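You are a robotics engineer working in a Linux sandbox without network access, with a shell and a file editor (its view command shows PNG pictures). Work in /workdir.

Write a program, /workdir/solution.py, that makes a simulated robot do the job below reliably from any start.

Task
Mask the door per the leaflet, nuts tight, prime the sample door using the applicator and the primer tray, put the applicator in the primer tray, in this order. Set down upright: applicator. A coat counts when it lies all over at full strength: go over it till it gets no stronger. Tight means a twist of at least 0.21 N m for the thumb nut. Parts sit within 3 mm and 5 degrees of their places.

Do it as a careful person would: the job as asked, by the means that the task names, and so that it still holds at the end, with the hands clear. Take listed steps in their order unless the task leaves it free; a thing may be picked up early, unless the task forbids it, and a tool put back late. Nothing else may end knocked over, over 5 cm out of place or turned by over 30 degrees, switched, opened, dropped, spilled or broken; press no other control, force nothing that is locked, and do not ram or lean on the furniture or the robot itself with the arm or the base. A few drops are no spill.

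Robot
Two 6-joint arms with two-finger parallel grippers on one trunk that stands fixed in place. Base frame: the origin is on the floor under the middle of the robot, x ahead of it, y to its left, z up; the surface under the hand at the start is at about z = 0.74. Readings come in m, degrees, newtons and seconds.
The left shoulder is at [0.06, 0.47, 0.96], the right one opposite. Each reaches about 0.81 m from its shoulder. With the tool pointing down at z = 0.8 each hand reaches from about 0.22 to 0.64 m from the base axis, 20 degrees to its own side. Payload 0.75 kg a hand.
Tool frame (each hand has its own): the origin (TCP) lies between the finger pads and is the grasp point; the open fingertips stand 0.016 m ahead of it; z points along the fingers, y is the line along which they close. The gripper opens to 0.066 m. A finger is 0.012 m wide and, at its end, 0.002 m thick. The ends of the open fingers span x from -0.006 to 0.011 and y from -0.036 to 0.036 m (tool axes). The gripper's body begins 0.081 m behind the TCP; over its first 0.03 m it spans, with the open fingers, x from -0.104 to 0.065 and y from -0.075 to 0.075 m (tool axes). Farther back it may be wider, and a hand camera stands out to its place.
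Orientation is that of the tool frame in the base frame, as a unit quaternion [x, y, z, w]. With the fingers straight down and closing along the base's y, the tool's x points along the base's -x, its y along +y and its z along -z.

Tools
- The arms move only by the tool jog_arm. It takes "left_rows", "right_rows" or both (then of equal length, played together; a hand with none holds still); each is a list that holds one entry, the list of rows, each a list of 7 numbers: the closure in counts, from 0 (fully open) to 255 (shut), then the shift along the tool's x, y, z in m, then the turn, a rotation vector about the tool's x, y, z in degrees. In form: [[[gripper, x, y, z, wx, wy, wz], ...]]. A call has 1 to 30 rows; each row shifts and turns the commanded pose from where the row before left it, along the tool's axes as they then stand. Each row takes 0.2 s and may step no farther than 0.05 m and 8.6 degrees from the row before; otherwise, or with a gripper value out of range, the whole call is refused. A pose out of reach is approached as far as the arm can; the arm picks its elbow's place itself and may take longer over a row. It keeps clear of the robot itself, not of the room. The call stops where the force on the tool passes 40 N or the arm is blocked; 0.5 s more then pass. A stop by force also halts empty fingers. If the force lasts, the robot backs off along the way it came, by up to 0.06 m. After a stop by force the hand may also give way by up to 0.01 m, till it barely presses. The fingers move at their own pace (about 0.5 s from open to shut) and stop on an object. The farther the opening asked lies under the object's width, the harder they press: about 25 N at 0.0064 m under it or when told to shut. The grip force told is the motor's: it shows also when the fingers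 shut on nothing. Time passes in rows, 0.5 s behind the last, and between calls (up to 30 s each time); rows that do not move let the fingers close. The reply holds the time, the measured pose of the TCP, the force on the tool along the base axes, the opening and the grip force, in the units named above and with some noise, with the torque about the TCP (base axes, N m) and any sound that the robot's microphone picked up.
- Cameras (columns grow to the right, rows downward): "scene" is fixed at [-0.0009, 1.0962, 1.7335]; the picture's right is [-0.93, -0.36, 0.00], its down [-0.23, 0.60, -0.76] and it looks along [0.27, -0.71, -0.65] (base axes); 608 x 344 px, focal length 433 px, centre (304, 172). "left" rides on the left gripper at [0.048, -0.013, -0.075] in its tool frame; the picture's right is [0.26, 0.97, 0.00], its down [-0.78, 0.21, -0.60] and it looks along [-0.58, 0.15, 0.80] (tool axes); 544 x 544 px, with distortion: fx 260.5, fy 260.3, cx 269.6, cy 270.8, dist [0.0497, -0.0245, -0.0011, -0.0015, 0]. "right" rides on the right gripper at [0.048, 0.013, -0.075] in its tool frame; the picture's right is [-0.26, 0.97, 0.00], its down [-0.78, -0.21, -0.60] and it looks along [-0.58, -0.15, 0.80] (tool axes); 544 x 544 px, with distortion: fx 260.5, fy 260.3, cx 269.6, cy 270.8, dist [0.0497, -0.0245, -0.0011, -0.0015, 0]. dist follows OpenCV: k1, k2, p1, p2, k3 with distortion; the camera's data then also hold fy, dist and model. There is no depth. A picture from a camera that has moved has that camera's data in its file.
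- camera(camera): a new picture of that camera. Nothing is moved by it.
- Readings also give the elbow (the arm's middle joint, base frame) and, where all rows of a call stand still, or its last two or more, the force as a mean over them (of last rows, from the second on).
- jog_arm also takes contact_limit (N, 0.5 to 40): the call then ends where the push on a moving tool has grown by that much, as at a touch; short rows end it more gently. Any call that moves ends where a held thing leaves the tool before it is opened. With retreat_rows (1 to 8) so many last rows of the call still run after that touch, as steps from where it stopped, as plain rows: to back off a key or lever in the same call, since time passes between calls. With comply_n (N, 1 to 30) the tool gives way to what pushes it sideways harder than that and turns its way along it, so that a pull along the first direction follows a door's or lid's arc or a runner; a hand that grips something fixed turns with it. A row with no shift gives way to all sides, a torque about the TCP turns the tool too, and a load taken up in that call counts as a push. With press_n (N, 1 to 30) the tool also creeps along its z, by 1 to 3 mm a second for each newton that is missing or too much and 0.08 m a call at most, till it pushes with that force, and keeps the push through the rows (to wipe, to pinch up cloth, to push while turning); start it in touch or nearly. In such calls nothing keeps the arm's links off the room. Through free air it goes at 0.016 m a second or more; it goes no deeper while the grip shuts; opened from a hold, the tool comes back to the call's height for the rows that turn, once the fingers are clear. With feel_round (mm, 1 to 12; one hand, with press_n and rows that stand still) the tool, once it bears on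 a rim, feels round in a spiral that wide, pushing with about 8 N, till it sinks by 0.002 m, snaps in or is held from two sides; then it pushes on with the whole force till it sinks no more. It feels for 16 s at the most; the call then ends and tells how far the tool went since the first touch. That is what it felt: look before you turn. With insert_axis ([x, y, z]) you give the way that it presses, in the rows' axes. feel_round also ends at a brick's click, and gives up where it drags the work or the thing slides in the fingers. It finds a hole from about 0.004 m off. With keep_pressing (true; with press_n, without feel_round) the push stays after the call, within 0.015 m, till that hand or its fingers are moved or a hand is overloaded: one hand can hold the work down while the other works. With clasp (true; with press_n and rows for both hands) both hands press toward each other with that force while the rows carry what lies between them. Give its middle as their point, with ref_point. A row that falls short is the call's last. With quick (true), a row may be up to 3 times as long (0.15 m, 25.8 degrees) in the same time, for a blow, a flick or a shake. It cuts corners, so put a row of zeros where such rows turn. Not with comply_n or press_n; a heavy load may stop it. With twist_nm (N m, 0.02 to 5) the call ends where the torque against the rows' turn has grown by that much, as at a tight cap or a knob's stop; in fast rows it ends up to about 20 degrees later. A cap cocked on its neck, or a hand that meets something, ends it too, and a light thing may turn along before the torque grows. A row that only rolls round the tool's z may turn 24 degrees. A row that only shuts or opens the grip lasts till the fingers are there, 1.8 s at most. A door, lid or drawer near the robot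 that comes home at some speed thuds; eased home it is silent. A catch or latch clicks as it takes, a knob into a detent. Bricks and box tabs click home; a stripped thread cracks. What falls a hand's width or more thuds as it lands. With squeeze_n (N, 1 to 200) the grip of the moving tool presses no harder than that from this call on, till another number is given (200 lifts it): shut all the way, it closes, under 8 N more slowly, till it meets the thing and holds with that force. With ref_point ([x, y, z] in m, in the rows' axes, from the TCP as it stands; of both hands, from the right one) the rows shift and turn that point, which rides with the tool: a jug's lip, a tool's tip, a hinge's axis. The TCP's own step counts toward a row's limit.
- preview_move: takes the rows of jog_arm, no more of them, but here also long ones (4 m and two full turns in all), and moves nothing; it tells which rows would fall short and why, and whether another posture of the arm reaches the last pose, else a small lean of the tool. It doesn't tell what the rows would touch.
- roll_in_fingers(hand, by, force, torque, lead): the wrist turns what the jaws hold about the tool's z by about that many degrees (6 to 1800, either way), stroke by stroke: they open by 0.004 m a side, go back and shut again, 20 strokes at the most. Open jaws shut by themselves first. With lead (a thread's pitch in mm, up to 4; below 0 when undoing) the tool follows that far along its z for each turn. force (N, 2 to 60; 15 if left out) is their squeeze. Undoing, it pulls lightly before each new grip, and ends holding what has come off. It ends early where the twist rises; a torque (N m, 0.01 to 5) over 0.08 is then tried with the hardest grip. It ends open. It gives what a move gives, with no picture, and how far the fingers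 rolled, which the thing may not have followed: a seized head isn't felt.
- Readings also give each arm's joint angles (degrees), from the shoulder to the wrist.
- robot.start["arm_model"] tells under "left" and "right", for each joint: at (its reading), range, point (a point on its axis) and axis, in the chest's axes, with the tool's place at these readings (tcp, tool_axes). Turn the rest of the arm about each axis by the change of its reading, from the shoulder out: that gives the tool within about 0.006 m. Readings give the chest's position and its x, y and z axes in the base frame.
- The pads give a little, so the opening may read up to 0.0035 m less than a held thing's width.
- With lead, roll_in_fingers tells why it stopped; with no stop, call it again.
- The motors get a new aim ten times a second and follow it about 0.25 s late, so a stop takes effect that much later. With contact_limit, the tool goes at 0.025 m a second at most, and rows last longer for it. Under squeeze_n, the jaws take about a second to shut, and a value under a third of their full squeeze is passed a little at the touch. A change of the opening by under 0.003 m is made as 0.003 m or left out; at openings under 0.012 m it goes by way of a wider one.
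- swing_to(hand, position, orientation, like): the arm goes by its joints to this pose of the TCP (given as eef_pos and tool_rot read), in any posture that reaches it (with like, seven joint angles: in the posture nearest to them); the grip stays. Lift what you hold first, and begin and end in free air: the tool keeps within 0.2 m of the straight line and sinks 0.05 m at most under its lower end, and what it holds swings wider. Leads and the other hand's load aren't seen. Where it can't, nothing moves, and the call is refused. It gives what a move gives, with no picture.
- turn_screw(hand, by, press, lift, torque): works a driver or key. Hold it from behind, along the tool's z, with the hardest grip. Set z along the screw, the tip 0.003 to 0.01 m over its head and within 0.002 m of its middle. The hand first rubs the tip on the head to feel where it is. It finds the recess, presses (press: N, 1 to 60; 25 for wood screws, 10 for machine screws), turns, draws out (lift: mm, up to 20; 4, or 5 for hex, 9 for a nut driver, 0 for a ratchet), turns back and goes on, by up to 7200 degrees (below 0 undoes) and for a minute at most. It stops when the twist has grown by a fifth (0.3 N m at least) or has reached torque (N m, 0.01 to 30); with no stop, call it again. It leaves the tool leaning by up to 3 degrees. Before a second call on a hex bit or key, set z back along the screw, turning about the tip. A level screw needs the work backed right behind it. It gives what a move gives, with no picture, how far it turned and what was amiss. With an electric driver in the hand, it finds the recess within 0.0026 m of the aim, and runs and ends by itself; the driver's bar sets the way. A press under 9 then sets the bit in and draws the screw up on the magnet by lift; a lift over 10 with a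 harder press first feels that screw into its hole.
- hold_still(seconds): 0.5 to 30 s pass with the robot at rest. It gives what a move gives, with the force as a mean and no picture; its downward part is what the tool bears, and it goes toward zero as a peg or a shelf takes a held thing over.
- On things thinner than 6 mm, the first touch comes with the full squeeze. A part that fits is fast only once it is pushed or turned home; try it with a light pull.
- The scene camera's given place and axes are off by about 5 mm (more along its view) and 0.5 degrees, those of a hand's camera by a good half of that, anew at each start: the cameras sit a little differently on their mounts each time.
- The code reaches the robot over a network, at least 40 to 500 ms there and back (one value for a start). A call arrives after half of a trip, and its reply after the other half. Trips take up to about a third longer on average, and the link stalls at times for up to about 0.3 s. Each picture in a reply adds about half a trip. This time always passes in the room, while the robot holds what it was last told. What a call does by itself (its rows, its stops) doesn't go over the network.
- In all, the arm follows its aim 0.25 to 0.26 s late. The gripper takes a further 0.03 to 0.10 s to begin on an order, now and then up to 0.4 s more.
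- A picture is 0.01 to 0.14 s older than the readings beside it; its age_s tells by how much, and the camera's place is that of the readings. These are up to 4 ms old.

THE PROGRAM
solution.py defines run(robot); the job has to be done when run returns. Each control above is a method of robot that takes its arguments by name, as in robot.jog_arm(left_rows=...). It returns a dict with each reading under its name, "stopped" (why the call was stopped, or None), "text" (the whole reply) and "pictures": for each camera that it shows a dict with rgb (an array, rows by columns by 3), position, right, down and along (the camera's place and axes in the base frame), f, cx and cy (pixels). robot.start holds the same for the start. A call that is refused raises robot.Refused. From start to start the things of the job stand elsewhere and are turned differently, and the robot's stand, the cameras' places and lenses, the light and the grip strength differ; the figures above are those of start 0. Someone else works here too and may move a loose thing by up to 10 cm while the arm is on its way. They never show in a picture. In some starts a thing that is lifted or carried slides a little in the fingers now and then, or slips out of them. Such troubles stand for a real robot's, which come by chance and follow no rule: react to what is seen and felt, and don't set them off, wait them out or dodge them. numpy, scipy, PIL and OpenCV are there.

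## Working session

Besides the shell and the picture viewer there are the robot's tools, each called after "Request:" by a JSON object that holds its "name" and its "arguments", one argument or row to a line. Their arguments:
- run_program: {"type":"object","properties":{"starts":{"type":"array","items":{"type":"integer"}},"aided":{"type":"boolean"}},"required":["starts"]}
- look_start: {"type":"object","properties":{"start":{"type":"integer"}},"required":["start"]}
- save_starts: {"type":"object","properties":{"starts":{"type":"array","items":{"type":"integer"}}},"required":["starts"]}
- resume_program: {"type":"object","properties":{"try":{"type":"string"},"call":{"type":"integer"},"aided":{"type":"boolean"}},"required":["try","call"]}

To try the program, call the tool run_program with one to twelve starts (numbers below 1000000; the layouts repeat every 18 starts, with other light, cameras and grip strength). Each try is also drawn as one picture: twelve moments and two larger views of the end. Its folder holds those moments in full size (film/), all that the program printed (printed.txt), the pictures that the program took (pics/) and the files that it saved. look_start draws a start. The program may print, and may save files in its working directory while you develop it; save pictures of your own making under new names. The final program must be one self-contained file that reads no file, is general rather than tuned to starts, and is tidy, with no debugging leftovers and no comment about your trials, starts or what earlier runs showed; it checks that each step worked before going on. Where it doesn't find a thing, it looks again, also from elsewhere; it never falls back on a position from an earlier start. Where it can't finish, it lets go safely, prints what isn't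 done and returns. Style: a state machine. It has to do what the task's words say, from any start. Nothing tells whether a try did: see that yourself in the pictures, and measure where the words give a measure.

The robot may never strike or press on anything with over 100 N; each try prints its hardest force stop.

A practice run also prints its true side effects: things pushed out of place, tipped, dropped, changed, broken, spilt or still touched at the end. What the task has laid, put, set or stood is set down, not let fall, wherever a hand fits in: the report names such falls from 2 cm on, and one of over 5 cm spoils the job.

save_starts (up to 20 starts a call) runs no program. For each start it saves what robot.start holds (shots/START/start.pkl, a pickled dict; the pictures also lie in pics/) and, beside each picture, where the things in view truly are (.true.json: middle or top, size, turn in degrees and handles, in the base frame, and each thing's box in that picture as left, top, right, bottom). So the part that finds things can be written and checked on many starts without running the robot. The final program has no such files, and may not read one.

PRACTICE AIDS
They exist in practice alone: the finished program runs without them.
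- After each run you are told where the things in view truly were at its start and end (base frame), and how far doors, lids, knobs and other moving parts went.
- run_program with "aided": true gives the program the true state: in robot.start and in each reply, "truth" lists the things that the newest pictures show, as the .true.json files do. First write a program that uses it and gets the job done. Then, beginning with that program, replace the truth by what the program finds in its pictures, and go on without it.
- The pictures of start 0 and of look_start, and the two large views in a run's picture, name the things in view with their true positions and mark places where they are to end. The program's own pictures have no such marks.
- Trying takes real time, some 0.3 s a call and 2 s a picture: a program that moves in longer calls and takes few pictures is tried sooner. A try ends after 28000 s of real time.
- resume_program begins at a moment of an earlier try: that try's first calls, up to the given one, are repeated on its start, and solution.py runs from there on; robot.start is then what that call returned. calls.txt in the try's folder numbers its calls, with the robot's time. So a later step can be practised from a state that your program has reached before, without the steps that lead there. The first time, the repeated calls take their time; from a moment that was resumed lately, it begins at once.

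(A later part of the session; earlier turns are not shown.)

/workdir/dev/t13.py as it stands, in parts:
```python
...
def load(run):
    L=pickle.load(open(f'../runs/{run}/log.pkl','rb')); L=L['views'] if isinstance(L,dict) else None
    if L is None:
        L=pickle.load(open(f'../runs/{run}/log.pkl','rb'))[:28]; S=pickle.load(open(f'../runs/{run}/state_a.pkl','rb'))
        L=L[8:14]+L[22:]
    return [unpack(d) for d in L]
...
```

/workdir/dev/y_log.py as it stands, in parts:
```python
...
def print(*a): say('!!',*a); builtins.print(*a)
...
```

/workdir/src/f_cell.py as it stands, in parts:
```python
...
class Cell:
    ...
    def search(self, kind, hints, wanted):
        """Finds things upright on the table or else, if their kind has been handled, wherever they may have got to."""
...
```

Request:
{"name": "run_program", "arguments": {
  "starts": [102,103,104,105,106,107,108,109,110,111,112,113]
}}

```text
start 102: the program ran to its end; ended at 1276 s after 444 calls; force stops 0; side effects: none; picture: runs/034_start102/film.png
truly, at the start (base frame, m): end shield middle [0.459, 0.318, 0.75], turned -94.0 degrees; side shield middle [0.477, 0.415, 0.751], turned 4.0 degrees; end shield middle [0.448, -0.094, 0.75], turned -90.0 degrees; side shield middle [0.496, 0.605, 0.751], turned 50.0 degrees; thumb nut middle [0.274, 0.035, 0.754], turned -19.0 degrees; thumb nut middle [0.327, -0.023, 0.754], turned -165.0 degrees; applicator middle [0.352, -0.206, 0.769], turned 38.0 degrees; sample door middle [0.445, 0.13, 0.761], turned -90.0 degrees; primer tray middle [0.431, -0.313, 0.749], turned 91.0 degrees; mask tray top [0.431, -0.313, 0.744], turned 91.0 degrees; leaflet middle [0.736, 0.041, 0.873], turned -86.0 degrees
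truly, at the end (base frame, m): end shield middle [0.444, 0.229, 0.781], turned -90.0 degrees; side shield middle [0.361, 0.129, 0.781], turned 90.0 degrees; end shield middle [0.445, 0.03, 0.781], turned -90.0 degrees; side shield middle [0.529, 0.129, 0.781], turned -90.0 degrees; thumb nut middle [0.553, 0.13, 0.79], turned 71.0 degrees; thumb nut middle [0.337, 0.13, 0.79], turned -34.0 degrees; applicator middle [0.435, -0.313, 0.779], turned 105.0 degrees; sample door middle [0.445, 0.13, 0.761], turned -90.0 degrees; primer tray middle [0.432, -0.313, 0.749], turned 91.0 degrees; mask tray top [0.432, -0.313, 0.744], turned 91.0 degrees
the far thumb nut is down and resists with 0.22 N m
the near thumb nut is down and resists with 0.22 N m

start 103: the program ran to its end; ended at 1293 s after 475 calls; force stops 0; side effects: none; picture: runs/034_start103/film.png
truly, at the start (base frame, m): end shield middle [0.434, 0.273, 0.75], turned 81.0 degrees; side shield middle [0.413, 0.38, 0.751], turned -2.0 degrees; end shield middle [0.428, -0.133, 0.75], turned -96.0 degrees; side shield middle [0.403, 0.553, 0.751], turned -34.0 degrees; thumb nut middle [0.27, -0.325, 0.754], turned 170.0 degrees; thumb nut middle [0.534, -0.212, 0.754], turned -130.0 degrees; applicator middle [0.544, -0.316, 0.769], turned 135.0 degrees; sample door middle [0.445, 0.08, 0.761], turned -90.0 degrees; primer tray middle [0.407, -0.36, 0.749], turned 106.0 degrees; mask tray top [0.407, -0.36, 0.744], turned 106.0 degrees; leaflet middle [0.715, 0.092, 0.873], turned -81.0 degrees
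truly, at the end (base frame, m): side shield middle [0.362, 0.079, 0.781], turned 90.0 degrees; end shield middle [0.445, -0.019, 0.781], turned -90.0 degrees; side shield middle [0.529, 0.08, 0.781], turned -90.0 degrees; thumb nut middle [0.337, 0.08, 0.79], turned 12.0 degrees; thumb nut middle [0.553, 0.08, 0.79], turned -97.0 degrees; applicator middle [0.408, -0.361, 0.779], turned -43.0 degrees; sample door middle [0.445, 0.08, 0.761], turned -90.0 degrees; primer tray middle [0.408, -0.36, 0.749], turned 106.0 degrees; mask tray top [0.408, -0.36, 0.744], turned 106.0 degrees
the far thumb nut is down and resists with 0.38 N m
the near thumb nut is down and resists with 0.34 N m

start 104: the program ran to its end; ended at 1515 s after 569 calls; force stops 0; side effects: none; picture: runs/034_start104/film.png
truly, at the start (base frame, m): end shield middle [0.415, 0.309, 0.75], turned -88.0 degrees; side shield middle [0.423, 0.408, 0.751], turned 2.0 degrees; end shield middle [0.506, -0.125, 0.75], turned -93.0 degrees; side shield middle [0.477, 0.595, 0.751], turned -57.0 degrees; thumb nut middle [0.467, -0.269, 0.754], turned 73.0 degrees; thumb nut middle [0.472, -0.359, 0.754], turned 159.0 degrees; applicator middle [0.308, -0.162, 0.769], turned -87.0 degrees; sample door middle [0.445, 0.13, 0.761], turned -90.0 degrees; primer tray middle [0.625, -0.27, 0.749], turned -79.0 degrees; mask tray top [0.625, -0.27, 0.744], turned -79.0 degrees
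truly, at the end (base frame, m): end shield middle [0.445, 0.23, 0.781], turned -90.0 degrees; side shield middle [0.362, 0.129, 0.781], turned 90.0 degrees; end shield middle [0.445, 0.029, 0.781], turned -90.0 degrees; side shield middle [0.529, 0.13, 0.781], turned -90.0 degrees; thumb nut middle [0.553, 0.13, 0.79], turned 73.0 degrees; thumb nut middle [0.337, 0.13, 0.79], turned 69.0 degrees; applicator middle [0.628, -0.27, 0.779], turned 161.0 degrees; sample door middle [0.445, 0.13, 0.761], turned -90.0 degrees; primer tray middle [0.625, -0.27, 0.749], turned -79.0 degrees; mask tray top [0.625, -0.27, 0.744], turned -79.0 degrees
mount: the end shield is not where it was
the far thumb nut is down and resists with 0.25 N m
the near thumb nut is down and resists with 0.25 N m

start 105: the program ran to its end; ended at 1352 s after 528 calls; force stops 0; side effects: none; picture: runs/034_start105/film.png
truly, at the start (base frame, m): end shield middle [0.401, 0.278, 0.75], turned -89.0 degrees; side shield middle [0.367, 0.363, 0.751], turned -2.0 degrees; end shield middle [0.424, -0.203, 0.75], turned 2.0 degrees; side shield middle [0.456, 0.532, 0.751], turned 21.0 degrees; thumb nut middle [0.32, -0.265, 0.754], turned -144.0 degrees; thumb nut middle [0.344, -0.195, 0.754], turned -19.0 degrees; applicator middle [0.32, -0.406, 0.769], turned 94.0 degrees; sample door middle [0.395, 0.08, 0.761], turned -90.0 degrees; primer tray middle [0.552, -0.225, 0.749], turned 170.0 degrees; mask tray top [0.552, -0.225, 0.744], turned 170.0 degrees; leaflet middle [0.735, -0.009, 0.873], turned -90.0 degrees
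truly, at the end (base frame, m): end shield middle [0.396, 0.18, 0.781], turned -90.0 degrees; side shield middle [0.312, 0.079, 0.781], turned 90.0 degrees; end shield middle [0.396, -0.019, 0.781], turned 90.0 degrees; side shield middle [0.479, 0.079, 0.781], turned -90.0 degrees; thumb nut middle [0.287, 0.08, 0.79], turned -12.0 degrees; thumb nut middle [0.503, 0.08, 0.79], turned 34.0 degrees; applicator middle [0.558, -0.225, 0.779], turned 155.0 degrees; sample door middle [0.395, 0.08, 0.761], turned -90.0 degrees; primer tray middle [0.552, -0.225, 0.749], turned 170.0 degrees; mask tray top [0.552, -0.225, 0.744], turned 170.0 degrees
mount: the end shield is not where it was
the far thumb nut is down and resists with 0.23 N m
the near thumb nut is down and resists with 0.24 N m
dip: the primer tray is not where it was

start 106: the program ran to its end; ended at 1317 s after 491 calls; force stops 0; side effects: none; picture: runs/034_start106/film.png
truly, at the start (base frame, m): end shield middle [0.378, 0.206, 0.75], turned 97.0 degrees; side shield middle [0.426, 0.313, 0.751], turned 4.0 degrees; end shield middle [0.425, -0.162, 0.75], turned -84.0 degrees; side shield middle [0.392, 0.498, 0.751], turned 47.0 degrees; thumb nut middle [0.388, -0.273, 0.754], turned 26.0 degrees; thumb nut middle [0.348, -0.398, 0.754], turned 167.0 degrees; applicator middle [0.24, -0.158, 0.769], turned -26.0 degrees; sample door middle [0.395, 0.03, 0.761], turned -90.0 degrees; primer tray middle [0.499, -0.289, 0.749], turned -117.0 degrees; mask tray top [0.499, -0.289, 0.744], turned -117.0 degrees; leaflet middle [0.694, 0.044, 0.873], turned -96.0 degrees
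truly, at the end (base frame, m): end shield middle [0.395, 0.129, 0.781], turned 90.0 degrees; side shield middle [0.312, 0.029, 0.781], turned 90.0 degrees; end shield middle [0.395, -0.07, 0.781], turned -90.0 degrees; side shield middle [0.479, 0.029, 0.781], turned -90.0 degrees; thumb nut middle [0.503, 0.03, 0.79], turned -31.0 degrees; thumb nut middle [0.287, 0.03, 0.79], turned 60.0 degrees; applicator middle [0.502, -0.287, 0.779], turned -86.0 degrees; sample door middle [0.395, 0.03, 0.761], turned -90.0 degrees; primer tray middle [0.499, -0.289, 0.749], turned -117.0 degrees; mask tray top [0.499, -0.289, 0.744], turned -117.0 degrees
the far thumb nut is down and resists with 0.23 N m
the near thumb nut is down and resists with 0.28 N m

start 107: the program ran to its end; ended at 1689 s after 659 calls; force stops 0; side effects: none; picture: runs/034_start107/film.png
truly, at the start (base frame, m): end shield middle [0.516, 0.278, 0.75], turned -94.0 degrees; side shield middle [0.471, 0.368, 0.751], turned 2.0 degrees; end shield middle [0.49, -0.115, 0.75], turned -93.0 degrees; side shield middle [0.476, 0.553, 0.751], turned -54.0 degrees; thumb nut middle [0.302, 0.048, 0.754], turned -104.0 degrees; thumb nut middle [0.525, -0.398, 0.754], turned 11.0 degrees; applicator middle [0.325, -0.204, 0.769], turned 77.0 degrees; sample door middle [0.495, 0.08, 0.761], turned -90.0 degrees; primer tray middle [0.625, -0.232, 0.749], turned -90.0 degrees; mask tray top [0.625, -0.232, 0.744], turned -90.0 degrees
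truly, at the end (base frame, m): end shield middle [0.495, 0.18, 0.781], turned -90.0 degrees; side shield middle [0.412, 0.08, 0.781], turned 90.0 degrees; end shield middle [0.495, -0.02, 0.781], turned -90.0 degrees; side shield middle [0.579, 0.079, 0.781], turned -90.0 degrees; thumb nut middle [0.603, 0.08, 0.79], turned -44.0 degrees; thumb nut middle [0.387, 0.08, 0.79], turned -38.0 degrees; applicator middle [0.628, -0.231, 0.779], turned 165.0 degrees; sample door middle [0.495, 0.08, 0.761], turned -90.0 degrees; primer tray middle [0.625, -0.232, 0.749], turned -90.0 degrees; mask tray top [0.625, -0.232, 0.744], turned -90.0 degrees
the far thumb nut is down and resists with 0.29 N m
the near thumb nut is down and resists with 0.15 N m
the near thumb nut is down and resists with 0.24 N m

start 108: the program ran to its end; ended at 1412 s after 600 calls; force stops 0; side effects: none; picture: runs/034_start108/film.png
truly, at the start (base frame, m): end shield middle [0.543, 0.163, 0.75], turned -96.0 degrees; side shield middle [0.487, 0.269, 0.751], turned 2.0 degrees; end shield middle [0.571, -0.238, 0.75], turned 97.0 degrees; side shield middle [0.445, 0.459, 0.751], turned 103.0 degrees; thumb nut middle [0.608, -0.453, 0.754], turned -11.0 degrees; thumb nut middle [0.522, -0.396, 0.754], turned -41.0 degrees; applicator middle [0.334, -0.049, 0.769], turned 97.0 degrees; sample door middle [0.495, -0.02, 0.761], turned -90.0 degrees; primer tray middle [0.356, -0.283, 0.749], turned 86.0 degrees; mask tray top [0.356, -0.283, 0.744], turned 86.0 degrees
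truly, at the end (base frame, m): end shield middle [0.494, 0.08, 0.781], turned -90.0 degrees; side shield middle [0.578, -0.021, 0.781], turned -90.0 degrees; end shield middle [0.494, -0.12, 0.781], turned 90.0 degrees; side shield middle [0.412, -0.021, 0.781], turned 90.0 degrees; thumb nut middle [0.603, -0.02, 0.79], turned 21.0 degrees; applicator middle [0.361, -0.282, 0.779], turned 40.0 degrees; sample door middle [0.495, -0.02, 0.761], turned -90.0 degrees; primer tray middle [0.357, -0.283, 0.749], turned 86.0 degrees; mask tray top [0.357, -0.283, 0.744], turned 86.0 degrees
mount: the side shield is not where it was
the far thumb nut is down and resists with 0.24 N m
the near thumb nut is down and resists with 0.21 N m

start 109: the program ran to its end; ended at 1222 s after 445 calls; force stops 0; side effects: none; picture: runs/034_start109/film.png
truly, at the start (base frame, m): end shield middle [0.547, 0.367, 0.75], turned -91.0 degrees; side shield middle [0.469, 0.464, 0.751], turned -4.0 degrees; end shield middle [0.375, -0.112, 0.75], turned -174.0 degrees; side shield middle [0.453, 0.617, 0.751], turned 155.0 degrees; thumb nut middle [0.492, -0.307, 0.754], turned 23.0 degrees; thumb nut middle [0.29, -0.154, 0.754], turned -74.0 degrees; applicator middle [0.341, -0.295, 0.769], turned -69.0 degrees; sample door middle [0.445, 0.18, 0.761], turned -90.0 degrees; primer tray middle [0.515, -0.064, 0.749], turned 27.0 degrees; mask tray top [0.515, -0.064, 0.744], turned 27.0 degrees
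truly, at the end (base frame, m): end shield middle [0.446, 0.28, 0.781], turned -90.0 degrees; side shield middle [0.362, 0.179, 0.781], turned 90.0 degrees; end shield middle [0.446, 0.079, 0.781], turned -90.0 degrees; side shield middle [0.529, 0.179, 0.781], turned -90.0 degrees; thumb nut middle [0.337, 0.18, 0.79], turned 85.0 degrees; thumb nut middle [0.553, 0.18, 0.79], turned -1.0 degrees; applicator middle [0.516, -0.071, 0.779], turned -47.0 degrees; sample door middle [0.445, 0.18, 0.761], turned -90.0 degrees; primer tray middle [0.515, -0.064, 0.749], turned 27.0 degrees; mask tray top [0.515, -0.064, 0.744], turned 27.0 degrees
the far thumb nut is down and resists with 0.26 N m
the near thumb nut is down and resists with 0.24 N m

start 110: the program ran to its end; ended at 1241 s after 474 calls; force stops 0; side effects: none; picture: runs/034_start110/film.png
truly, at the start (base frame, m): end shield middle [0.425, 0.319, 0.75], turned -92.0 degrees; side shield middle [0.384, 0.418, 0.751], turned -1.0 degrees; end shield middle [0.348, -0.057, 0.75], turned -80.0 degrees; side shield middle [0.382, 0.622, 0.751], turned 29.0 degrees; thumb nut middle [0.386, -0.304, 0.754], turned -116.0 degrees; thumb nut middle [0.668, -0.171, 0.754], turned -67.0 degrees; applicator middle [0.28, -0.173, 0.769], turned 23.0 degrees; sample door middle [0.395, 0.13, 0.761], turned -90.0 degrees; primer tray middle [0.485, -0.185, 0.749], turned -90.0 degrees; mask tray top [0.485, -0.185, 0.744], turned -90.0 degrees
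truly, at the end (base frame, m): end shield middle [0.396, 0.229, 0.781], turned -90.0 degrees; side shield middle [0.312, 0.129, 0.781], turned 90.0 degrees; end shield middle [0.395, 0.03, 0.781], turned -90.0 degrees; side shield middle [0.479, 0.129, 0.781], turned -90.0 degrees; thumb nut middle [0.503, 0.13, 0.79], turned -142.0 degrees; thumb nut middle [0.287, 0.13, 0.79], turned -173.0 degrees; applicator middle [0.488, -0.185, 0.779], turned 150.0 degrees; sample door middle [0.395, 0.13, 0.761], turned -90.0 degrees; primer tray middle [0.485, -0.185, 0.749], turned -90.0 degrees
the far thumb nut is down and resists with 0.24 N m
the near thumb nut is down and resists with 0.25 N m

start 111: the program ran to its end; ended at 1376 s after 523 calls; force stops 0; side effects: none; picture: runs/034_start111/film.png
truly, at the start (base frame, m): end shield middle [0.561, 0.268, 0.75], turned 95.0 degrees; side shield middle [0.525, 0.371, 0.751], turned 0.0 degrees; end shield middle [0.495, -0.115, 0.75], turned -90.0 degrees; side shield middle [0.465, 0.571, 0.751], turned 27.0 degrees; thumb nut middle [0.433, -0.403, 0.754], turned 98.0 degrees; thumb nut middle [0.469, -0.203, 0.754], turned -98.0 degrees; applicator middle [0.51, -0.443, 0.769], turned -83.0 degrees; sample door middle [0.495, 0.08, 0.761], turned -90.0 degrees; primer tray middle [0.712, -0.198, 0.749], turned 101.0 degrees; mask tray top [0.712, -0.198, 0.744], turned 101.0 degrees
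truly, at the end (base frame, m): end shield middle [0.494, 0.18, 0.781], turned 90.0 degrees; side shield middle [0.412, 0.079, 0.781], turned 90.0 degrees; end shield middle [0.495, -0.02, 0.781], turned -90.0 degrees; side shield middle [0.578, 0.079, 0.781], turned -90.0 degrees; thumb nut middle [0.387, 0.08, 0.79], turned -163.0 degrees; thumb nut middle [0.603, 0.08, 0.79], turned 39.0 degrees; applicator middle [0.713, -0.196, 0.779], turned 42.0 degrees; sample door middle [0.495, 0.08, 0.761], turned -90.0 degrees; primer tray middle [0.712, -0.198, 0.749], turned 101.0 degrees; mask tray top [0.712, -0.198, 0.744], turned 101.0 degrees
the far thumb nut is down and resists with 0.21 N m
the near thumb nut is down and resists with 0.33 N m

start 112: the program ran to its end; ended at 1033 s after 429 calls; force stops 0; side effects: none; picture: runs/034_start112/film.png
truly, at the start (base frame, m): end shield middle [0.412, 0.353, 0.75], turned -88.0 degrees; side shield middle [0.575, 0.448, 0.751], turned -3.0 degrees; end shield middle [0.434, -0.033, 0.75], turned -91.0 degrees; side shield middle [0.437, 0.631, 0.751], turned -39.0 degrees; thumb nut middle [0.419, -0.121, 0.754], turned -175.0 degrees; thumb nut middle [0.284, 0.093, 0.754], turned -22.0 degrees; applicator middle [0.448, -0.364, 0.769], turned 130.0 degrees; sample door middle [0.445, 0.13, 0.761], turned -90.0 degrees; primer tray middle [0.458, -0.229, 0.749], turned 174.0 degrees; mask tray top [0.458, -0.229, 0.744], turned 174.0 degrees
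truly, at the end (base frame, m): end shield middle [0.446, 0.229, 0.781], turned -90.0 degrees; side shield middle [0.528, 0.13, 0.781], turned -90.0 degrees; end shield middle [0.445, 0.029, 0.781], turned -90.0 degrees; side shield middle [0.362, 0.129, 0.781], turned 90.0 degrees; thumb nut middle [0.337, 0.13, 0.798], turned -101.0 degrees; thumb nut middle [0.649, 0.142, 0.753], turned -153.0 degrees; applicator middle [0.448, -0.364, 0.769], turned 130.0 degrees; sample door middle [0.445, 0.13, 0.761], turned -90.0 degrees; primer tray middle [0.458, -0.229, 0.749], turned 174.0 degrees
mount: the left arm was stopped: stopped in row 7 (left hand): the held thing left the tool; the commanded pose is now the measured one
tighten: the fingers have slipped off the thumb nut
tighten: the fingers have slipped off the thumb nut
tighten: the fingers have slipped off the thumb nut
tighten: the fingers have slipped off the thumb nut
tighten: the fingers have slipped off the thumb nut
tighten: the fingers have slipped off the thumb nut
not done: tightening the far thumb nut
not done: tightening the near thumb nut
not done: priming the door
not done: putting the applicator in the tray

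start 113: the program ran to its end; ended at 1241 s after 484 calls; force stops 0; side effects: none; picture: runs/034_start113/film.png
truly, at the start (base frame, m): end shield middle [0.453, 0.376, 0.75], turned -91.0 degrees; side shield middle [0.464, 0.466, 0.751], turned -3.0 degrees; end shield middle [0.461, -0.054, 0.75], turned -68.0 degrees; side shield middle [0.543, 0.618, 0.751], turned 11.0 degrees; thumb nut middle [0.303, -0.249, 0.754], turned -176.0 degrees; thumb nut middle [0.456, -0.168, 0.754], turned -111.0 degrees; applicator middle [0.29, 0.005, 0.769], turned -81.0 degrees; sample door middle [0.445, 0.18, 0.761], turned -90.0 degrees; primer tray middle [0.421, -0.289, 0.749], turned -142.0 degrees; mask tray top [0.421, -0.289, 0.744], turned -142.0 degrees
truly, at the end (base frame, m): end shield middle [0.444, 0.28, 0.781], turned -90.0 degrees; side shield middle [0.529, 0.179, 0.781], turned -90.0 degrees; end shield middle [0.445, 0.08, 0.781], turned 90.0 degrees; side shield middle [0.362, 0.179, 0.781], turned 90.0 degrees; thumb nut middle [0.337, 0.18, 0.79], turned 64.0 degrees; thumb nut middle [0.553, 0.18, 0.79], turned -116.0 degrees; applicator middle [0.424, -0.289, 0.779], turned -81.0 degrees; sample door middle [0.445, 0.18, 0.761], turned -90.0 degrees; primer tray middle [0.421, -0.289, 0.749], turned -142.0 degrees; mask tray top [0.421, -0.289, 0.744], turned -142.0 degrees
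the far thumb nut is down and resists with 0.43 N m
the near thumb nut is down and resists with 0.28 N m
```

```bash
cd /workdir; grep -n "take thumb" runs/034_start112/out.txt; awk '/take thumb/{f=1} f' runs/034_start112/out.txt | cut -c1-190 | head -120; grep -B3 "left the tool" runs/034_start112/out.txt | cut -c1-150
```

```text
74: 199 take thumb nut left lean 14 head 0 at [-160.64  -36.1    -0.16] -160
87: 223 take thumb nut right lean 28 head 0 at [ -25.55 -250.16   -0.76] -20
 199 take thumb nut left lean 14 head 0 at [-160.64  -36.1    -0.16] -160
 201   check thumb nut [-0.3  -1.26  0.53  0.02  0.02  0.  ] 41 0.93 0.93
 203   check thumb nut [ 0.24  0.04  0.93 -0.08  0.17 -0.  ] 37 0.80 0.80
 207   hold [-0.72 -1.17 -1.01 -0.27 -1.03  0.02] True 26 0.81 -1.00 w 0.026 at [-161.85  -35.74   30.57]
 207   miss [ 1.13  0.1  -0.88 -0.42  0.58  0.27] grip 27.0
 209   hold [-0.33  0.25  2.07  0.35  1.49 -0.14] True 30 0.94 -1.00 w 0.026 at [109.67   1.72  68.14]
 211   hold [-0.05 -0.03  0.06  0.11 -0.1  -0.08] True 30 0.94 -1.00 w 0.026 at [107.48  -0.87  51.86]
 215   unsettled [ 0.29  0.15 -0.08 -0.    0.3   0.14]
 217   hold [ 0.18 -0.17  0.18  0.42  0.97 -0.19] True 30 0.91 -1.00 w 0.026 at [108.69   0.2   44.04]
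 219   hold [-0.01 -0.03  0.05  0.07  0.06 -0.09] True 29 0.88 -1.00 w 0.026 at [108.75   0.16  44.1 ]
 219   release at [108.75   0.16  44.1 ]
 223   sits True [ 0.64  0.16 -0.62] 42 0.95 -1.00
 223 == MOUNT real 792 cpu 66 sim 546
 223 take thumb nut right lean 28 head 0 at [ -25.55 -250.16   -0.76] -20
 227   check thumb nut [ 0.53 -0.67  0.68 -0.08  0.09  0.  ] 46 0.96 0.96
 229   check thumb nut [-0.22  0.12  0.6  -0.08  0.15 -0.  ] 45 0.90 0.90
 232   hold [-0.05 -0.78 -0.2   0.28 -0.73 -0.06] True 28 0.80 -1.00 w 0.027 at [ -25.23 -251.55   29.25]
 232   miss [ 0.   -0.09  1.25  0.23  0.51  0.31] grip 27.0
 234   hold [-0.04 -0.16  0.96 -0.18  1.17  0.18] True 31 0.89 -1.00 w 0.027 at [-108.57   -0.94   62.89]
 236   hold [ 0.03  0.02 -0.01  0.04  0.12  0.06] True 32 0.91 -1.00 w 0.027 at [-111.27    0.09   52.91]
 239   hold [-0.63  0.02  0.58  0.11  0.77  0.01] True 33 0.94 -1.00 w 0.026 at [-107.66    1.07   44.12]
 241   hold [ 0.02  0.04  0.04 -0.12  0.3   0.14] True 33 0.94 -1.00 w 0.026 at [-107.45    1.32   44.  ]
 241   release at [-107.45    1.32   44.  ]
 245   sits True [ 0.37  1.14 -0.05] 48 1.00 -1.00
 245 == TIGHTEN real 861 cpu 68 sim 602
 245   strokes left 14 41 -109
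 252   unsettled [-1.53  0.97 -4.44  0.14  0.01 -0.55]
 254   stroke z 44.4 41 0.89 -1.00 turn 149 drift [ 1.43 -1.85  5.92] twist 0.019 w 0.027
 257 !! tighten: the fingers have slipped off the thumb nut
 257 == RECOVER real 911 cpu 71 sim 650
 259 == SURVEY real 916 cpu 71 sim 656
 284   locate primer tray  11 cpu 1 15 -359 -2 t1 n572 q0.66 | 11 -354 4 t1 n379 q0.35
 284   locate applicator  3 cpu 0 3 -495 0 t0 n70 q0.96
 284 stock complete True prime 15 -359 -2 173 tilt 1 | appli 3 -495 0 130 tilt 0
 284 == TIGHTEN real 966 cpu 76 sim 694
 284   strokes left 14 41 -109
 291   unsettled [-2.75  0.8  -5.28 -0.02  0.49 -0.03]
 293 !! tighten: the fingers have slipped off the thumb nut
 293 == RECOVER real 998 cpu 78 sim 730
 295 == SURVEY real 1002 cpu 78 sim 736
 320   locate primer tray  11 cpu 1 13 -359 -1 t1 n599 q0.62
 320   locate applicator  3 cpu 0 3 -495 0 t0 n135 q0.98
 320 stock complete True prime 13 -359 -1 173 tilt 1 | appli 3 -495 0 130 tilt 0
 320 == TIGHTEN real 1052 cpu 83 sim 774
 320   strokes left 14 41 -109
 327 !! tighten: the fingers have slipped off the thumb nut
 327 == RECOVER real 1081 cpu 86 sim 804
 329 == SURVEY real 1085 cpu 86 sim 810
 354   locate primer tray  11 cpu 1 13 -359 -1 t1 n542 q0.66
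 354   locate applicator  3 cpu 0 3 -495 0 t0 n135 q0.99
 354 stock complete True prime 13 -359 -1 173 tilt 1 | appli 3 -495 0 130 tilt 0
 354 == TIGHTEN real 1130 cpu 91 sim 849
 354   strokes left 14 41 -109
 360 !! tighten: the fingers have slipped off the thumb nut
 360 == RECOVER real 1153 cpu 93 sim 877
 362 == SURVEY real 1157 cpu 93 sim 883
 387   locate primer tray  11 cpu 1 15 -359 -2 t1 n593 q0.70 | 11 -354 4 t1 n382 q0.35
 387   locate applicator  3 cpu 0 3 -495 0 t0 n133 q0.99
 387 stock complete True prime 15 -359 -2 173 tilt 1 | appli 3 -495 0 130 tilt 0
 387 == TIGHTEN real 1204 cpu 98 sim 922
 387   strokes left 14 41 -109
 394 !! tighten: the fingers have slipped off the thumb nut
 394 == RECOVER real 1231 cpu 100 sim 952
 396 == SURVEY real 1237 cpu 100 sim 958
 421   locate primer tray  11 cpu 1 15 -359 -2 t1 n572 q0.67 | 11 -354 4 t1 n379 q0.37
 421   locate applicator  3 cpu 0 3 -495 0 t1 n137 q0.99
 421 stock complete True prime 15 -359 -2 173 tilt 1 | appli 3 -495 0 130 tilt 1
 421 == TIGHTEN real 1286 cpu 105 sim 996
 421   strokes left 14 41 -109
 428 !! tighten: the fingers have slipped off the thumb nut
 428 == GIVE_UP real 1310 cpu 107 sim 1027
 428 == FINISH real 1310 cpu 107 sim 1027
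 429 !! not done: tightening the far thumb nut
 429 !! not done: tightening the near thumb nut
 429 !! not done: priming the door
 429 !! not done: putting the applicator in the tray
 429 == END real 1315 cpu 107 sim 1033
 429 == RSS 269
 118   check side shield [-0.    0.04  0.26 -0.28 -0.03 -0.02] 104 0.88 0.88
 122   hold [-0.08  0.13 -0.13 -0.1  -0.01 -0.01] True 48 0.87 -1.00 w 0.013 at [127.18 318.84  26.35]
 122   miss [ 0.73 -0.56  0.84  0.03 -0.16 -0.16] grip 26.7
 123 STOP stopped in row 7 (left hand): the held thing left the tool; the commanded pose is now the measured one [[-4.6, -0.4, -0.8]]
 123 !! mount: the left arm was stopped: stopped in row 7 (left hand): the held thing left the tool; the commanded pose is now the measured one
```

View /workdir/runs/034_start112/film.png

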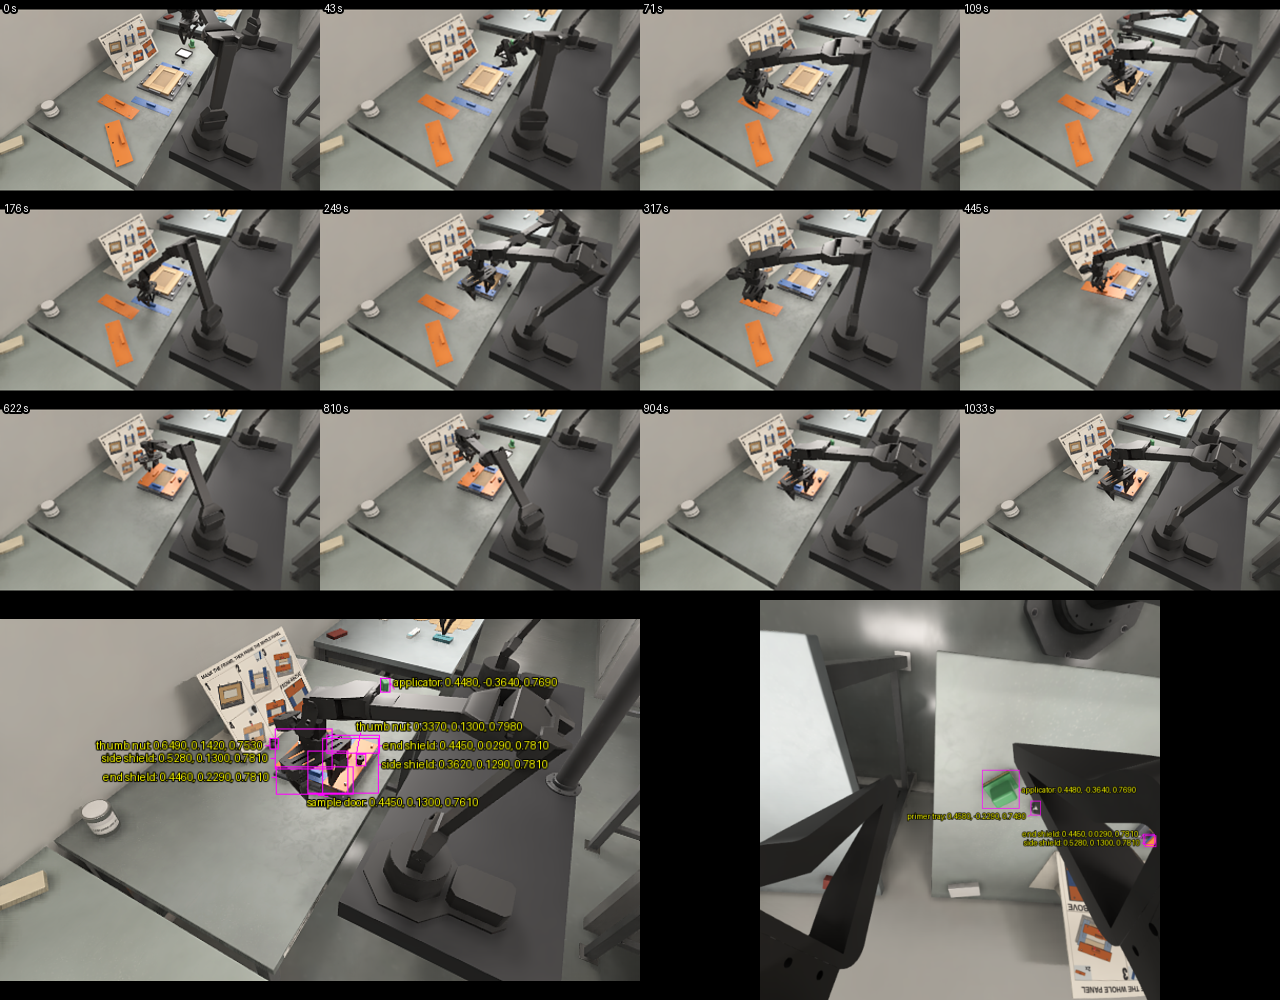

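```bash
cd /workdir && python - <<'EOF'
import pickle,numpy as np
R=pickle.load(open('/workdir/runs/034_start112/rep.pkl','rb'))
for r in R:
    if 245<=r['n']<258 and 'left_rows' in r['kw']: 
        rows=np.array(r['kw']['left_rows'][0])
        print(r['n'],len(rows),r['left_width'],r['left_eef_pos'],r['left_joint angles'],r['left_contact_force'],r['stopped'] and r['stopped'][:60], np.round(rows[:,1:4].sum(0)*1000,1))
EOF
echo; grep -h "stroke z 4[345]" runs/03[24]_*/out.txt | awk '{print}' | python3 -c "
import sys,re
v=[]
for l in sys.stdin:
    m=re.search(r'drift \[(.*?)\]',l); d=[float(x) for x in m[1].split()]; v.append(d[2])
import numpy as np; v=np.array(v); print(len(v),np.percentile(v,[0,1,5,25,50,75,95,99,100]))"
for r in runs/03[24]_* runs/028_*; do echo $r $(grep -A3 "strokes" $r/out.txt | grep "strokes\|stroke z\|unsett" | awk '/strokes/{n=0; printf "\n   %s", $0} /unsett/{if(n<1)printf " U%s", substr($0,18,22)} /stroke z/{if(n++<1) {match($0,/drift \[[^]]*\]/); printf " %s", substr($0,RSTART,RLENGTH)}}'); done
```

```text
247 25 0.0439 [0.5433, 0.1395, 0.8847] [33.2, 42.0, 0.0, 60.4, 3.8, 63.9, 1.2] [9.5, -6.1, 3.3] None [-347.9 -198.6  153.5]
248 18 0.0439 [0.5535, 0.1347, 0.8166] [33.0, 49.9, 0.0, 59.0, 4.0, 58.2, 0.6] [-6.7, 5.1, -0.8] None [ 4.5  4.8 68.2]
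249 16 0.0439 [0.552, 0.1339, 0.8178] [37.7, 61.1, 0.0, 36.2, -10.3, 81.1, 82.7] [-17.3, 14.6, -0.5] None [ 2.3 -1.4  0.7]
250 7 0.0439 [0.5553, 0.1327, 0.8248] [37.6, 61.2, 0.0, 34.8, -10.3, 81.8, 82.6] [-10.8, 7.8, 0.9] None [-1.5 -1.7 -1.8]
251 7 0.0439 [0.5519, 0.1355, 0.8095] [37.6, 61.1, 0.0, 37.9, -10.4, 79.4, 82.6] [16.4, -11.9, -0.3] None [-0.   1.6  3.2]
252 7 0.0439 [0.5514, 0.1359, 0.8096] [37.7, 61.1, 0.0, 38.0, -10.4, 79.6, 82.6] [2.7, -2.7, -2.2] None [ 0.6 -0.1 -1.5]
254 20 0.0269 [0.5546, 0.1322, 0.8212] [28.5, 61.4, 0.0, 36.3, 17.8, 80.7, -80.4] [-25.6, 13.7, 1.5] None [-0.2 -3.1  1.2]
255 26 0.0439 [0.5525, 0.133, 0.8142] [37.8, 61.6, 0.0, 35.9, -10.3, 80.9, 82.8] [3.0, -3.0, 0.0] None [ 2.7  4.1 -1.9]
257 20 0.0 [0.5528, 0.1327, 0.8217] [28.6, 60.6, 0.0, 37.6, 17.7, 80.2, -80.3] [-25.4, 13.9, 0.6] None [-0.1 -3.   1.6]

155 [-1.81   -1.2876 -0.942  -0.62   -0.23    0.035   0.389   1.1026  5.92  ]
runs/032_start100 237 strokes left 28 22 -98 drift [-0.6 -1.62 -0.29] 328 strokes left 0 51 -159 drift [-0.83 -0.72 -0.77]
runs/032_start101 248 strokes left 42 -14 -64 U[ 0.44 0.39 0.24 -0. drift [-0.04 0.52 0.11] 416 strokes left 0 52 -158 drift [-0.44 -0.13 -0.7 ]
runs/032_start90 268 strokes right 42 65 15 drift [ 0.86 -1.02 0.38] 474 strokes right 0 159 -51 drift [ 0.45 1.56 -0.12]
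runs/032_start91 252 strokes left 0 75 -135 drift [ 0.93 2.72 -1.09] 336 strokes left 0 60 -150 drift [-1.03 1.7 -0.89]
runs/032_start92 254 strokes left 0 67 -143 drift [ 1.26 2.48 -0.9 ] 338 strokes left 0 48 -162 drift [-1.98 -0.43 -0.65]
runs/032_start93 280 strokes left 42 5 -75 drift [-0.47 -0.43 -0.28] 380 strokes left 0 56 -154 drift [ 1.62 0.68 -0.37]
runs/032_start94 211 strokes left 14 41 -109 drift [-0.22 -0.78 -1.81] 292 strokes left 0 55 -155 drift [ 1.8 2.05 -1.26]
runs/032_start95 247 strokes left 0 74 -136 drift [-0.05 -1.4 -0.14] 331 strokes left 0 58 -152 drift [ 1.54 0.76 -0.72]
runs/032_start96 259 strokes right 42 87 -3 drift [-0.8 1.28 0.41] 356 strokes left 0 45 -165 drift [ 7.04 1.47 -0.22]
runs/032_start97 230 strokes left 28 21 -99 drift [ 0.57 -0.21 0.1 ] 311 strokes left 0 50 -160 drift [-0.67 -0.05 -0.83]
runs/032_start98 217 strokes left 42 -14 -64 drift [-0.28 -1.34 0.5 ] 383 strokes left 0 51 -159 drift [-0.55 -0.57 -0.64]
runs/032_start99 212 strokes left 35 22 -98 drift [ 1.06 1.64 -0.14] 306 strokes left 0 51 -159 drift [-1.07 -0.6 -0.72]
runs/034_start102 210 strokes left 14 45 -115 drift [ 0.45 1.12 -0.54] 283 strokes left 0 54 -156 drift [-0.43 -0.03 0.18]
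runs/034_start103 217 strokes left 35 26 -104 drift [-1.19 -1.04 -0.37] 304 strokes left 0 50 -160 drift [ 0.98 0.02 -0.65]
runs/034_start104 252 strokes left 14 40 -110 drift [ 0.6 -1.49 0.04] 343 strokes left 0 54 -156 drift [ 0.21 0.91 -1.32]
runs/034_start105 233 strokes left 7 44 -126 drift [-0.56 -0.16 -0.6 ] 316 strokes left 0 45 -165 drift [-0.11 -1.12 -0.68]
runs/034_start106 209 strokes left 35 15 -105 U[-0.5 1.79 -2.06 0. drift [ 0.87 -0.59 1.81] 364 strokes left 0 43 -167 drift [-0.23 0.99 -1.25]
runs/034_start107 212 strokes left 42 5 -75 drift [ 0.16 0.6 -0.06] 337 strokes left 0 56 -154 drift [-3.14 -0.84 -0.97] 474 strokes left 0 56 -154 drift [-1.46 -0.75 -1.1 ]
runs/034_start108 268 strokes right 42 65 15 drift [-0.28 0.75 -0.38] 456 strokes right 0 159 -51 U[ 0.37 0.48 -0.65 0. drift [-0.7 0.46 0.27]
runs/034_start109 202 strokes left 0 75 -135 drift [ 0.1 -2. -0.29] 287 strokes left 0 60 -150 drift [-0.22 0.93 -0.84]
runs/034_start110 223 strokes left 0 67 -143 drift [-0.08 0.8 -0.41] 286 strokes left 0 48 -162 drift [-0.91 -0.99 0.18]
runs/034_start111 233 strokes left 42 5 -75 drift [0.87 0.73 0.02] 345 strokes left 0 56 -154 drift [-0.03 -0.32 -0.76]
runs/034_start112 245 strokes left 14 41 -109 U[-1.53 0.97 -4.44 0. drift [ 1.43 -1.85 5.92] 284 strokes left 14 41 -109 U[-2.75 0.8 -5.28 -0. 320 strokes left 14 41 -109 354 strokes left 14 41 -109 387 strokes left 14 41 -109 421 strokes left 14 41 -109
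runs/034_start113 233 strokes left 0 74 -136 drift [-0.21 0.9 -0.9 ] 309 strokes left 0 58 -152 drift [ 1.63 0.61 -0.86]
runs/028_start53 202 strokes left 42 5 -75 drift [-1.1 -1.24 -0.03] 328 strokes left 0 56 -154 drift [-0.41 0.42 -1.38]
runs/028_start55 204 strokes left 0 75 -135 drift [ 0.18 -1.74 2.06] 290 strokes left 0 60 -150 drift [-2.16 -2.02 -0.55]
runs/028_start57 229 strokes left 42 5 -75 drift [ 0.83 -0.01 -0.29] 341 strokes left 0 56 -154 drift [ 0.74 0.33 -1.02]
runs/028_start58 200 strokes left 14 41 -109 drift [ 1.12 1.69 -0.57] 279 strokes left 0 55 -155 drift [ 0.79 0.91 -0.82]
runs/028_start61 191 strokes left 28 21 -99 drift [-0.75 -0.77 2.33] 273 strokes left 0 50 -160 drift [-0.93 -0.69 -0.5 ]
runs/028_start63 234 strokes left 35 22 -98 drift [ 2.5 3.08 -0.09] 351 strokes left 0 51 -159 drift [ 1.87 1.78 -1. ]
runs/028_start64 221 strokes left 28 22 -98 drift [-0.72 -1.13 0.01] 328 strokes left 0 51 -159 drift [ 0.04 -1.07 -0.36]
runs/028_start68 216 strokes left 21 40 -110 drift [-0.31 0.98 -0.46] 292 strokes left 0 54 -156 drift [ 0.44 -0.2 -0.8 ]
runs/028_start69 203 strokes left 7 44 -126 drift [-0.5 0.54 -0.59] 283 strokes left 0 45 -165 drift [-2.07 -0.95 -0.69]
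runs/028_start72 227 strokes right 42 65 15 drift [ 0.18 0.13 -0.25] 397 strokes right 0 159 -51 drift [0.57 0.74 0.14]
runs/028_start74 227 strokes left 0 67 -143 drift [-0.79 -1.12 -0.43] 310 strokes left 0 48 -162 drift [ 0.77 -0.66 -0.25]
runs/028_start77 265 strokes left 0 74 -136 drift [-0.09 0.78 -0.82] 343 strokes left 0 58 -152 drift [-0.47 -1.68 -0.05]
```

```bash
cd /workdir && grep -B12 -A28 "!! dip" runs/034_start105/out.txt | cut -c1-190; grep "primer tray" runs/034_start105/out.txt | cut -c1-150 | head -4; grep -h "check primer tray" runs/03[24]_*/out.txt | awk '{print $(NF-2),$(NF-1),$NF}' | sort -k2 -n | head -20
```

```text
 391   stroke z 36.8 40 0.95 -1.00 turn 36 drift [-2.05  2.31 -1.31] twist 0.512 w 0.027
 393 !! the near thumb nut is down and resists with 0.24 N m
 393 == DIP real 1293 cpu 86 sim 1041
 393 take applicator right lean 42 head 0 at [ -75.42 -487.48    1.73] -86
 397   check applicator [-0.17 -0.55  0.68 -0.03 -0.89 -0.18] 77 0.88 0.87
 399   check applicator [-0.15 -0.29 -0.13 -0.19  0.04  0.  ] 63 0.79 0.78
 403   hold [ 0.25  0.26  0.1  -0.05 -0.03 -0.04] True 58 0.89 -1.00 w 0.023 at [ -75.82 -487.33   31.87]
 403   miss [-0.36  0.32  0.82 -0.03  0.3  -0.33] grip 32.6
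 406   hold [-1.45  0.19  2.7   0.19 -3.45  0.26] True 51 0.93 -1.00 w 0.023 at [ 157.04 -305.65   50.28]
 408   hold [-0.06  0.02  0.08 -0.11 -0.18  0.08] True 52 0.95 -1.00 w 0.023 at [ 158.99 -307.26   41.78]
 409   hold [-0.02 -0.03  0.01  0.1   0.02  0.01] True 50 0.93 -1.00 w 0.023 at [ 159.02 -307.25   41.78]
 409   check primer tray GONE 61 0.56 0.36
 409 !! dip: the primer tray is not where it was
 409 == RECOVER real 1337 cpu 89 sim 1084
 411   hold [ 0.1  -0.01 -0.11 -0.02  0.13  0.03] True 58 0.94 -1.00 w 0.023 at [ 159.92 -307.24   72.47]
 414   hold [ 0.19 -0.09 -0.16 -0.02  0.05 -0.11] True 52 0.93 -1.00 w 0.023 at [  30.2  -262.19   29.24]
 416   hold [ 0.09 -0.   -0.1   0.04  0.15  0.05] True 57 0.93 -1.00 w 0.023 at [  29.87 -260.01   13.82]
 416 set_down [  30. -260.    0.] -30
 417   release at [  31.07 -259.65    0.65]
 420   check applicator [ 0.45  0.35  0.94  0.31 -0.26 -0.13] 76 0.95 0.95
 420 == SURVEY real 1369 cpu 90 sim 1110
 445   locate primer tray  11 cpu 1 158 -307 -1 t0 n835 q0.69
 445   locate applicator  3 cpu 0 32 -259 0 t0 n374 q0.98
 445 stock complete True prime 158 -307 -1 169 tilt 0 | appli 32 -259 0 149 tilt 0
 445 == DIP real 1409 cpu 96 sim 1142
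 445 take applicator right lean 42 head 0 at [  32.52 -259.21    0.08] -30
 449   check applicator [-1.12 -0.26  1.03  0.15 -0.07  0.26] 79 0.96 0.96
 451   check applicator [-0.32 -0.35 -0.17 -0.22 -0.03 -0.13] 69 0.86 0.85
 454   hold [-0.01  0.31  0.19 -0.21  0.08 -0.16] True 55 0.96 -1.00 w 0.023 at [  27.96 -262.58   28.53]
 454   miss [0.03 0.35 2.47 0.22 0.05 0.09] grip 33.0
 457   hold [  3.13   0.57  14.59  -1.   -10.07   0.41] True 55 0.87 -1.00 w 0.023 at [ 159.39 -301.88   39.49]
 459   hold [-0.02 -0.    0.01 -0.   -0.15 -0.05] True 60 0.97 -1.00 w 0.023 at [ 156.86 -306.81   34.92]
 460   hold [-0.04 -0.05  0.06  0.18 -0.07 -0.09] True 57 0.95 -1.00 w 0.023 at [ 156.92 -306.75   34.9 ]
 460   check primer tray [-0.82  0.42  1.79  0.17  0.08  0.38] 57 0.47 0.47
 462   hold [ 0.03  0.02 -0.06 -0.11  0.08  0.08] True 58 0.95 -1.00 w 0.023 at [ 157.28 -308.01   25.26]
 462   check primer tray [ 0.44  1.27 -0.3  -0.05 -0.13  0.05] 68 0.50 0.45
 466   hold [ 0.56  0.4  -0.46 -0.33  0.65  0.23] True 60 0.97 -1.00 w 0.023 at [ 156.53 -307.45   42.65]
 466 == WIPE real 1460 cpu 99 sim 1192
 468   hold [ 0.05 -0.04 -0.04 -0.03  0.15  0.03] True 61 0.95 -1.00 w 0.023 at [ 15.42 -37.45  53.98]
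 470   hold [ 0.01 -0.03 -0.07  0.01  0.04 -0.02] True 61 0.95 -1.00 w 0.023 at [ 17.15 -38.78  38.7 ]
 470 set_down [ 18. -38.  24.] 90
  68   locate primer tray  10 cpu 3 158 -306 -1 t0 n721 q0.62
  98   locate primer tray  11 cpu 2 157 -306 0 t0 n833 q0.70
 409   check primer tray GONE 61 0.56 0.36
 409 !! dip: the primer tray is not where it was
35 0.41 0.41
51 0.44 0.44
62 0.44 0.44
64 0.45 0.45
39 0.46 0.46
55 0.46 0.46
62 0.46 0.46
57 0.47 0.47
64 0.47 0.47
67 0.47 0.47
68 0.47 0.47
74 0.47 0.47
46 0.48 0.48
59 0.48 0.48
62 0.48 0.48
68 0.48 0.48
38 0.49 0.49
40 0.49 0.49
44 0.49 0.49
47 0.49 0.49
```

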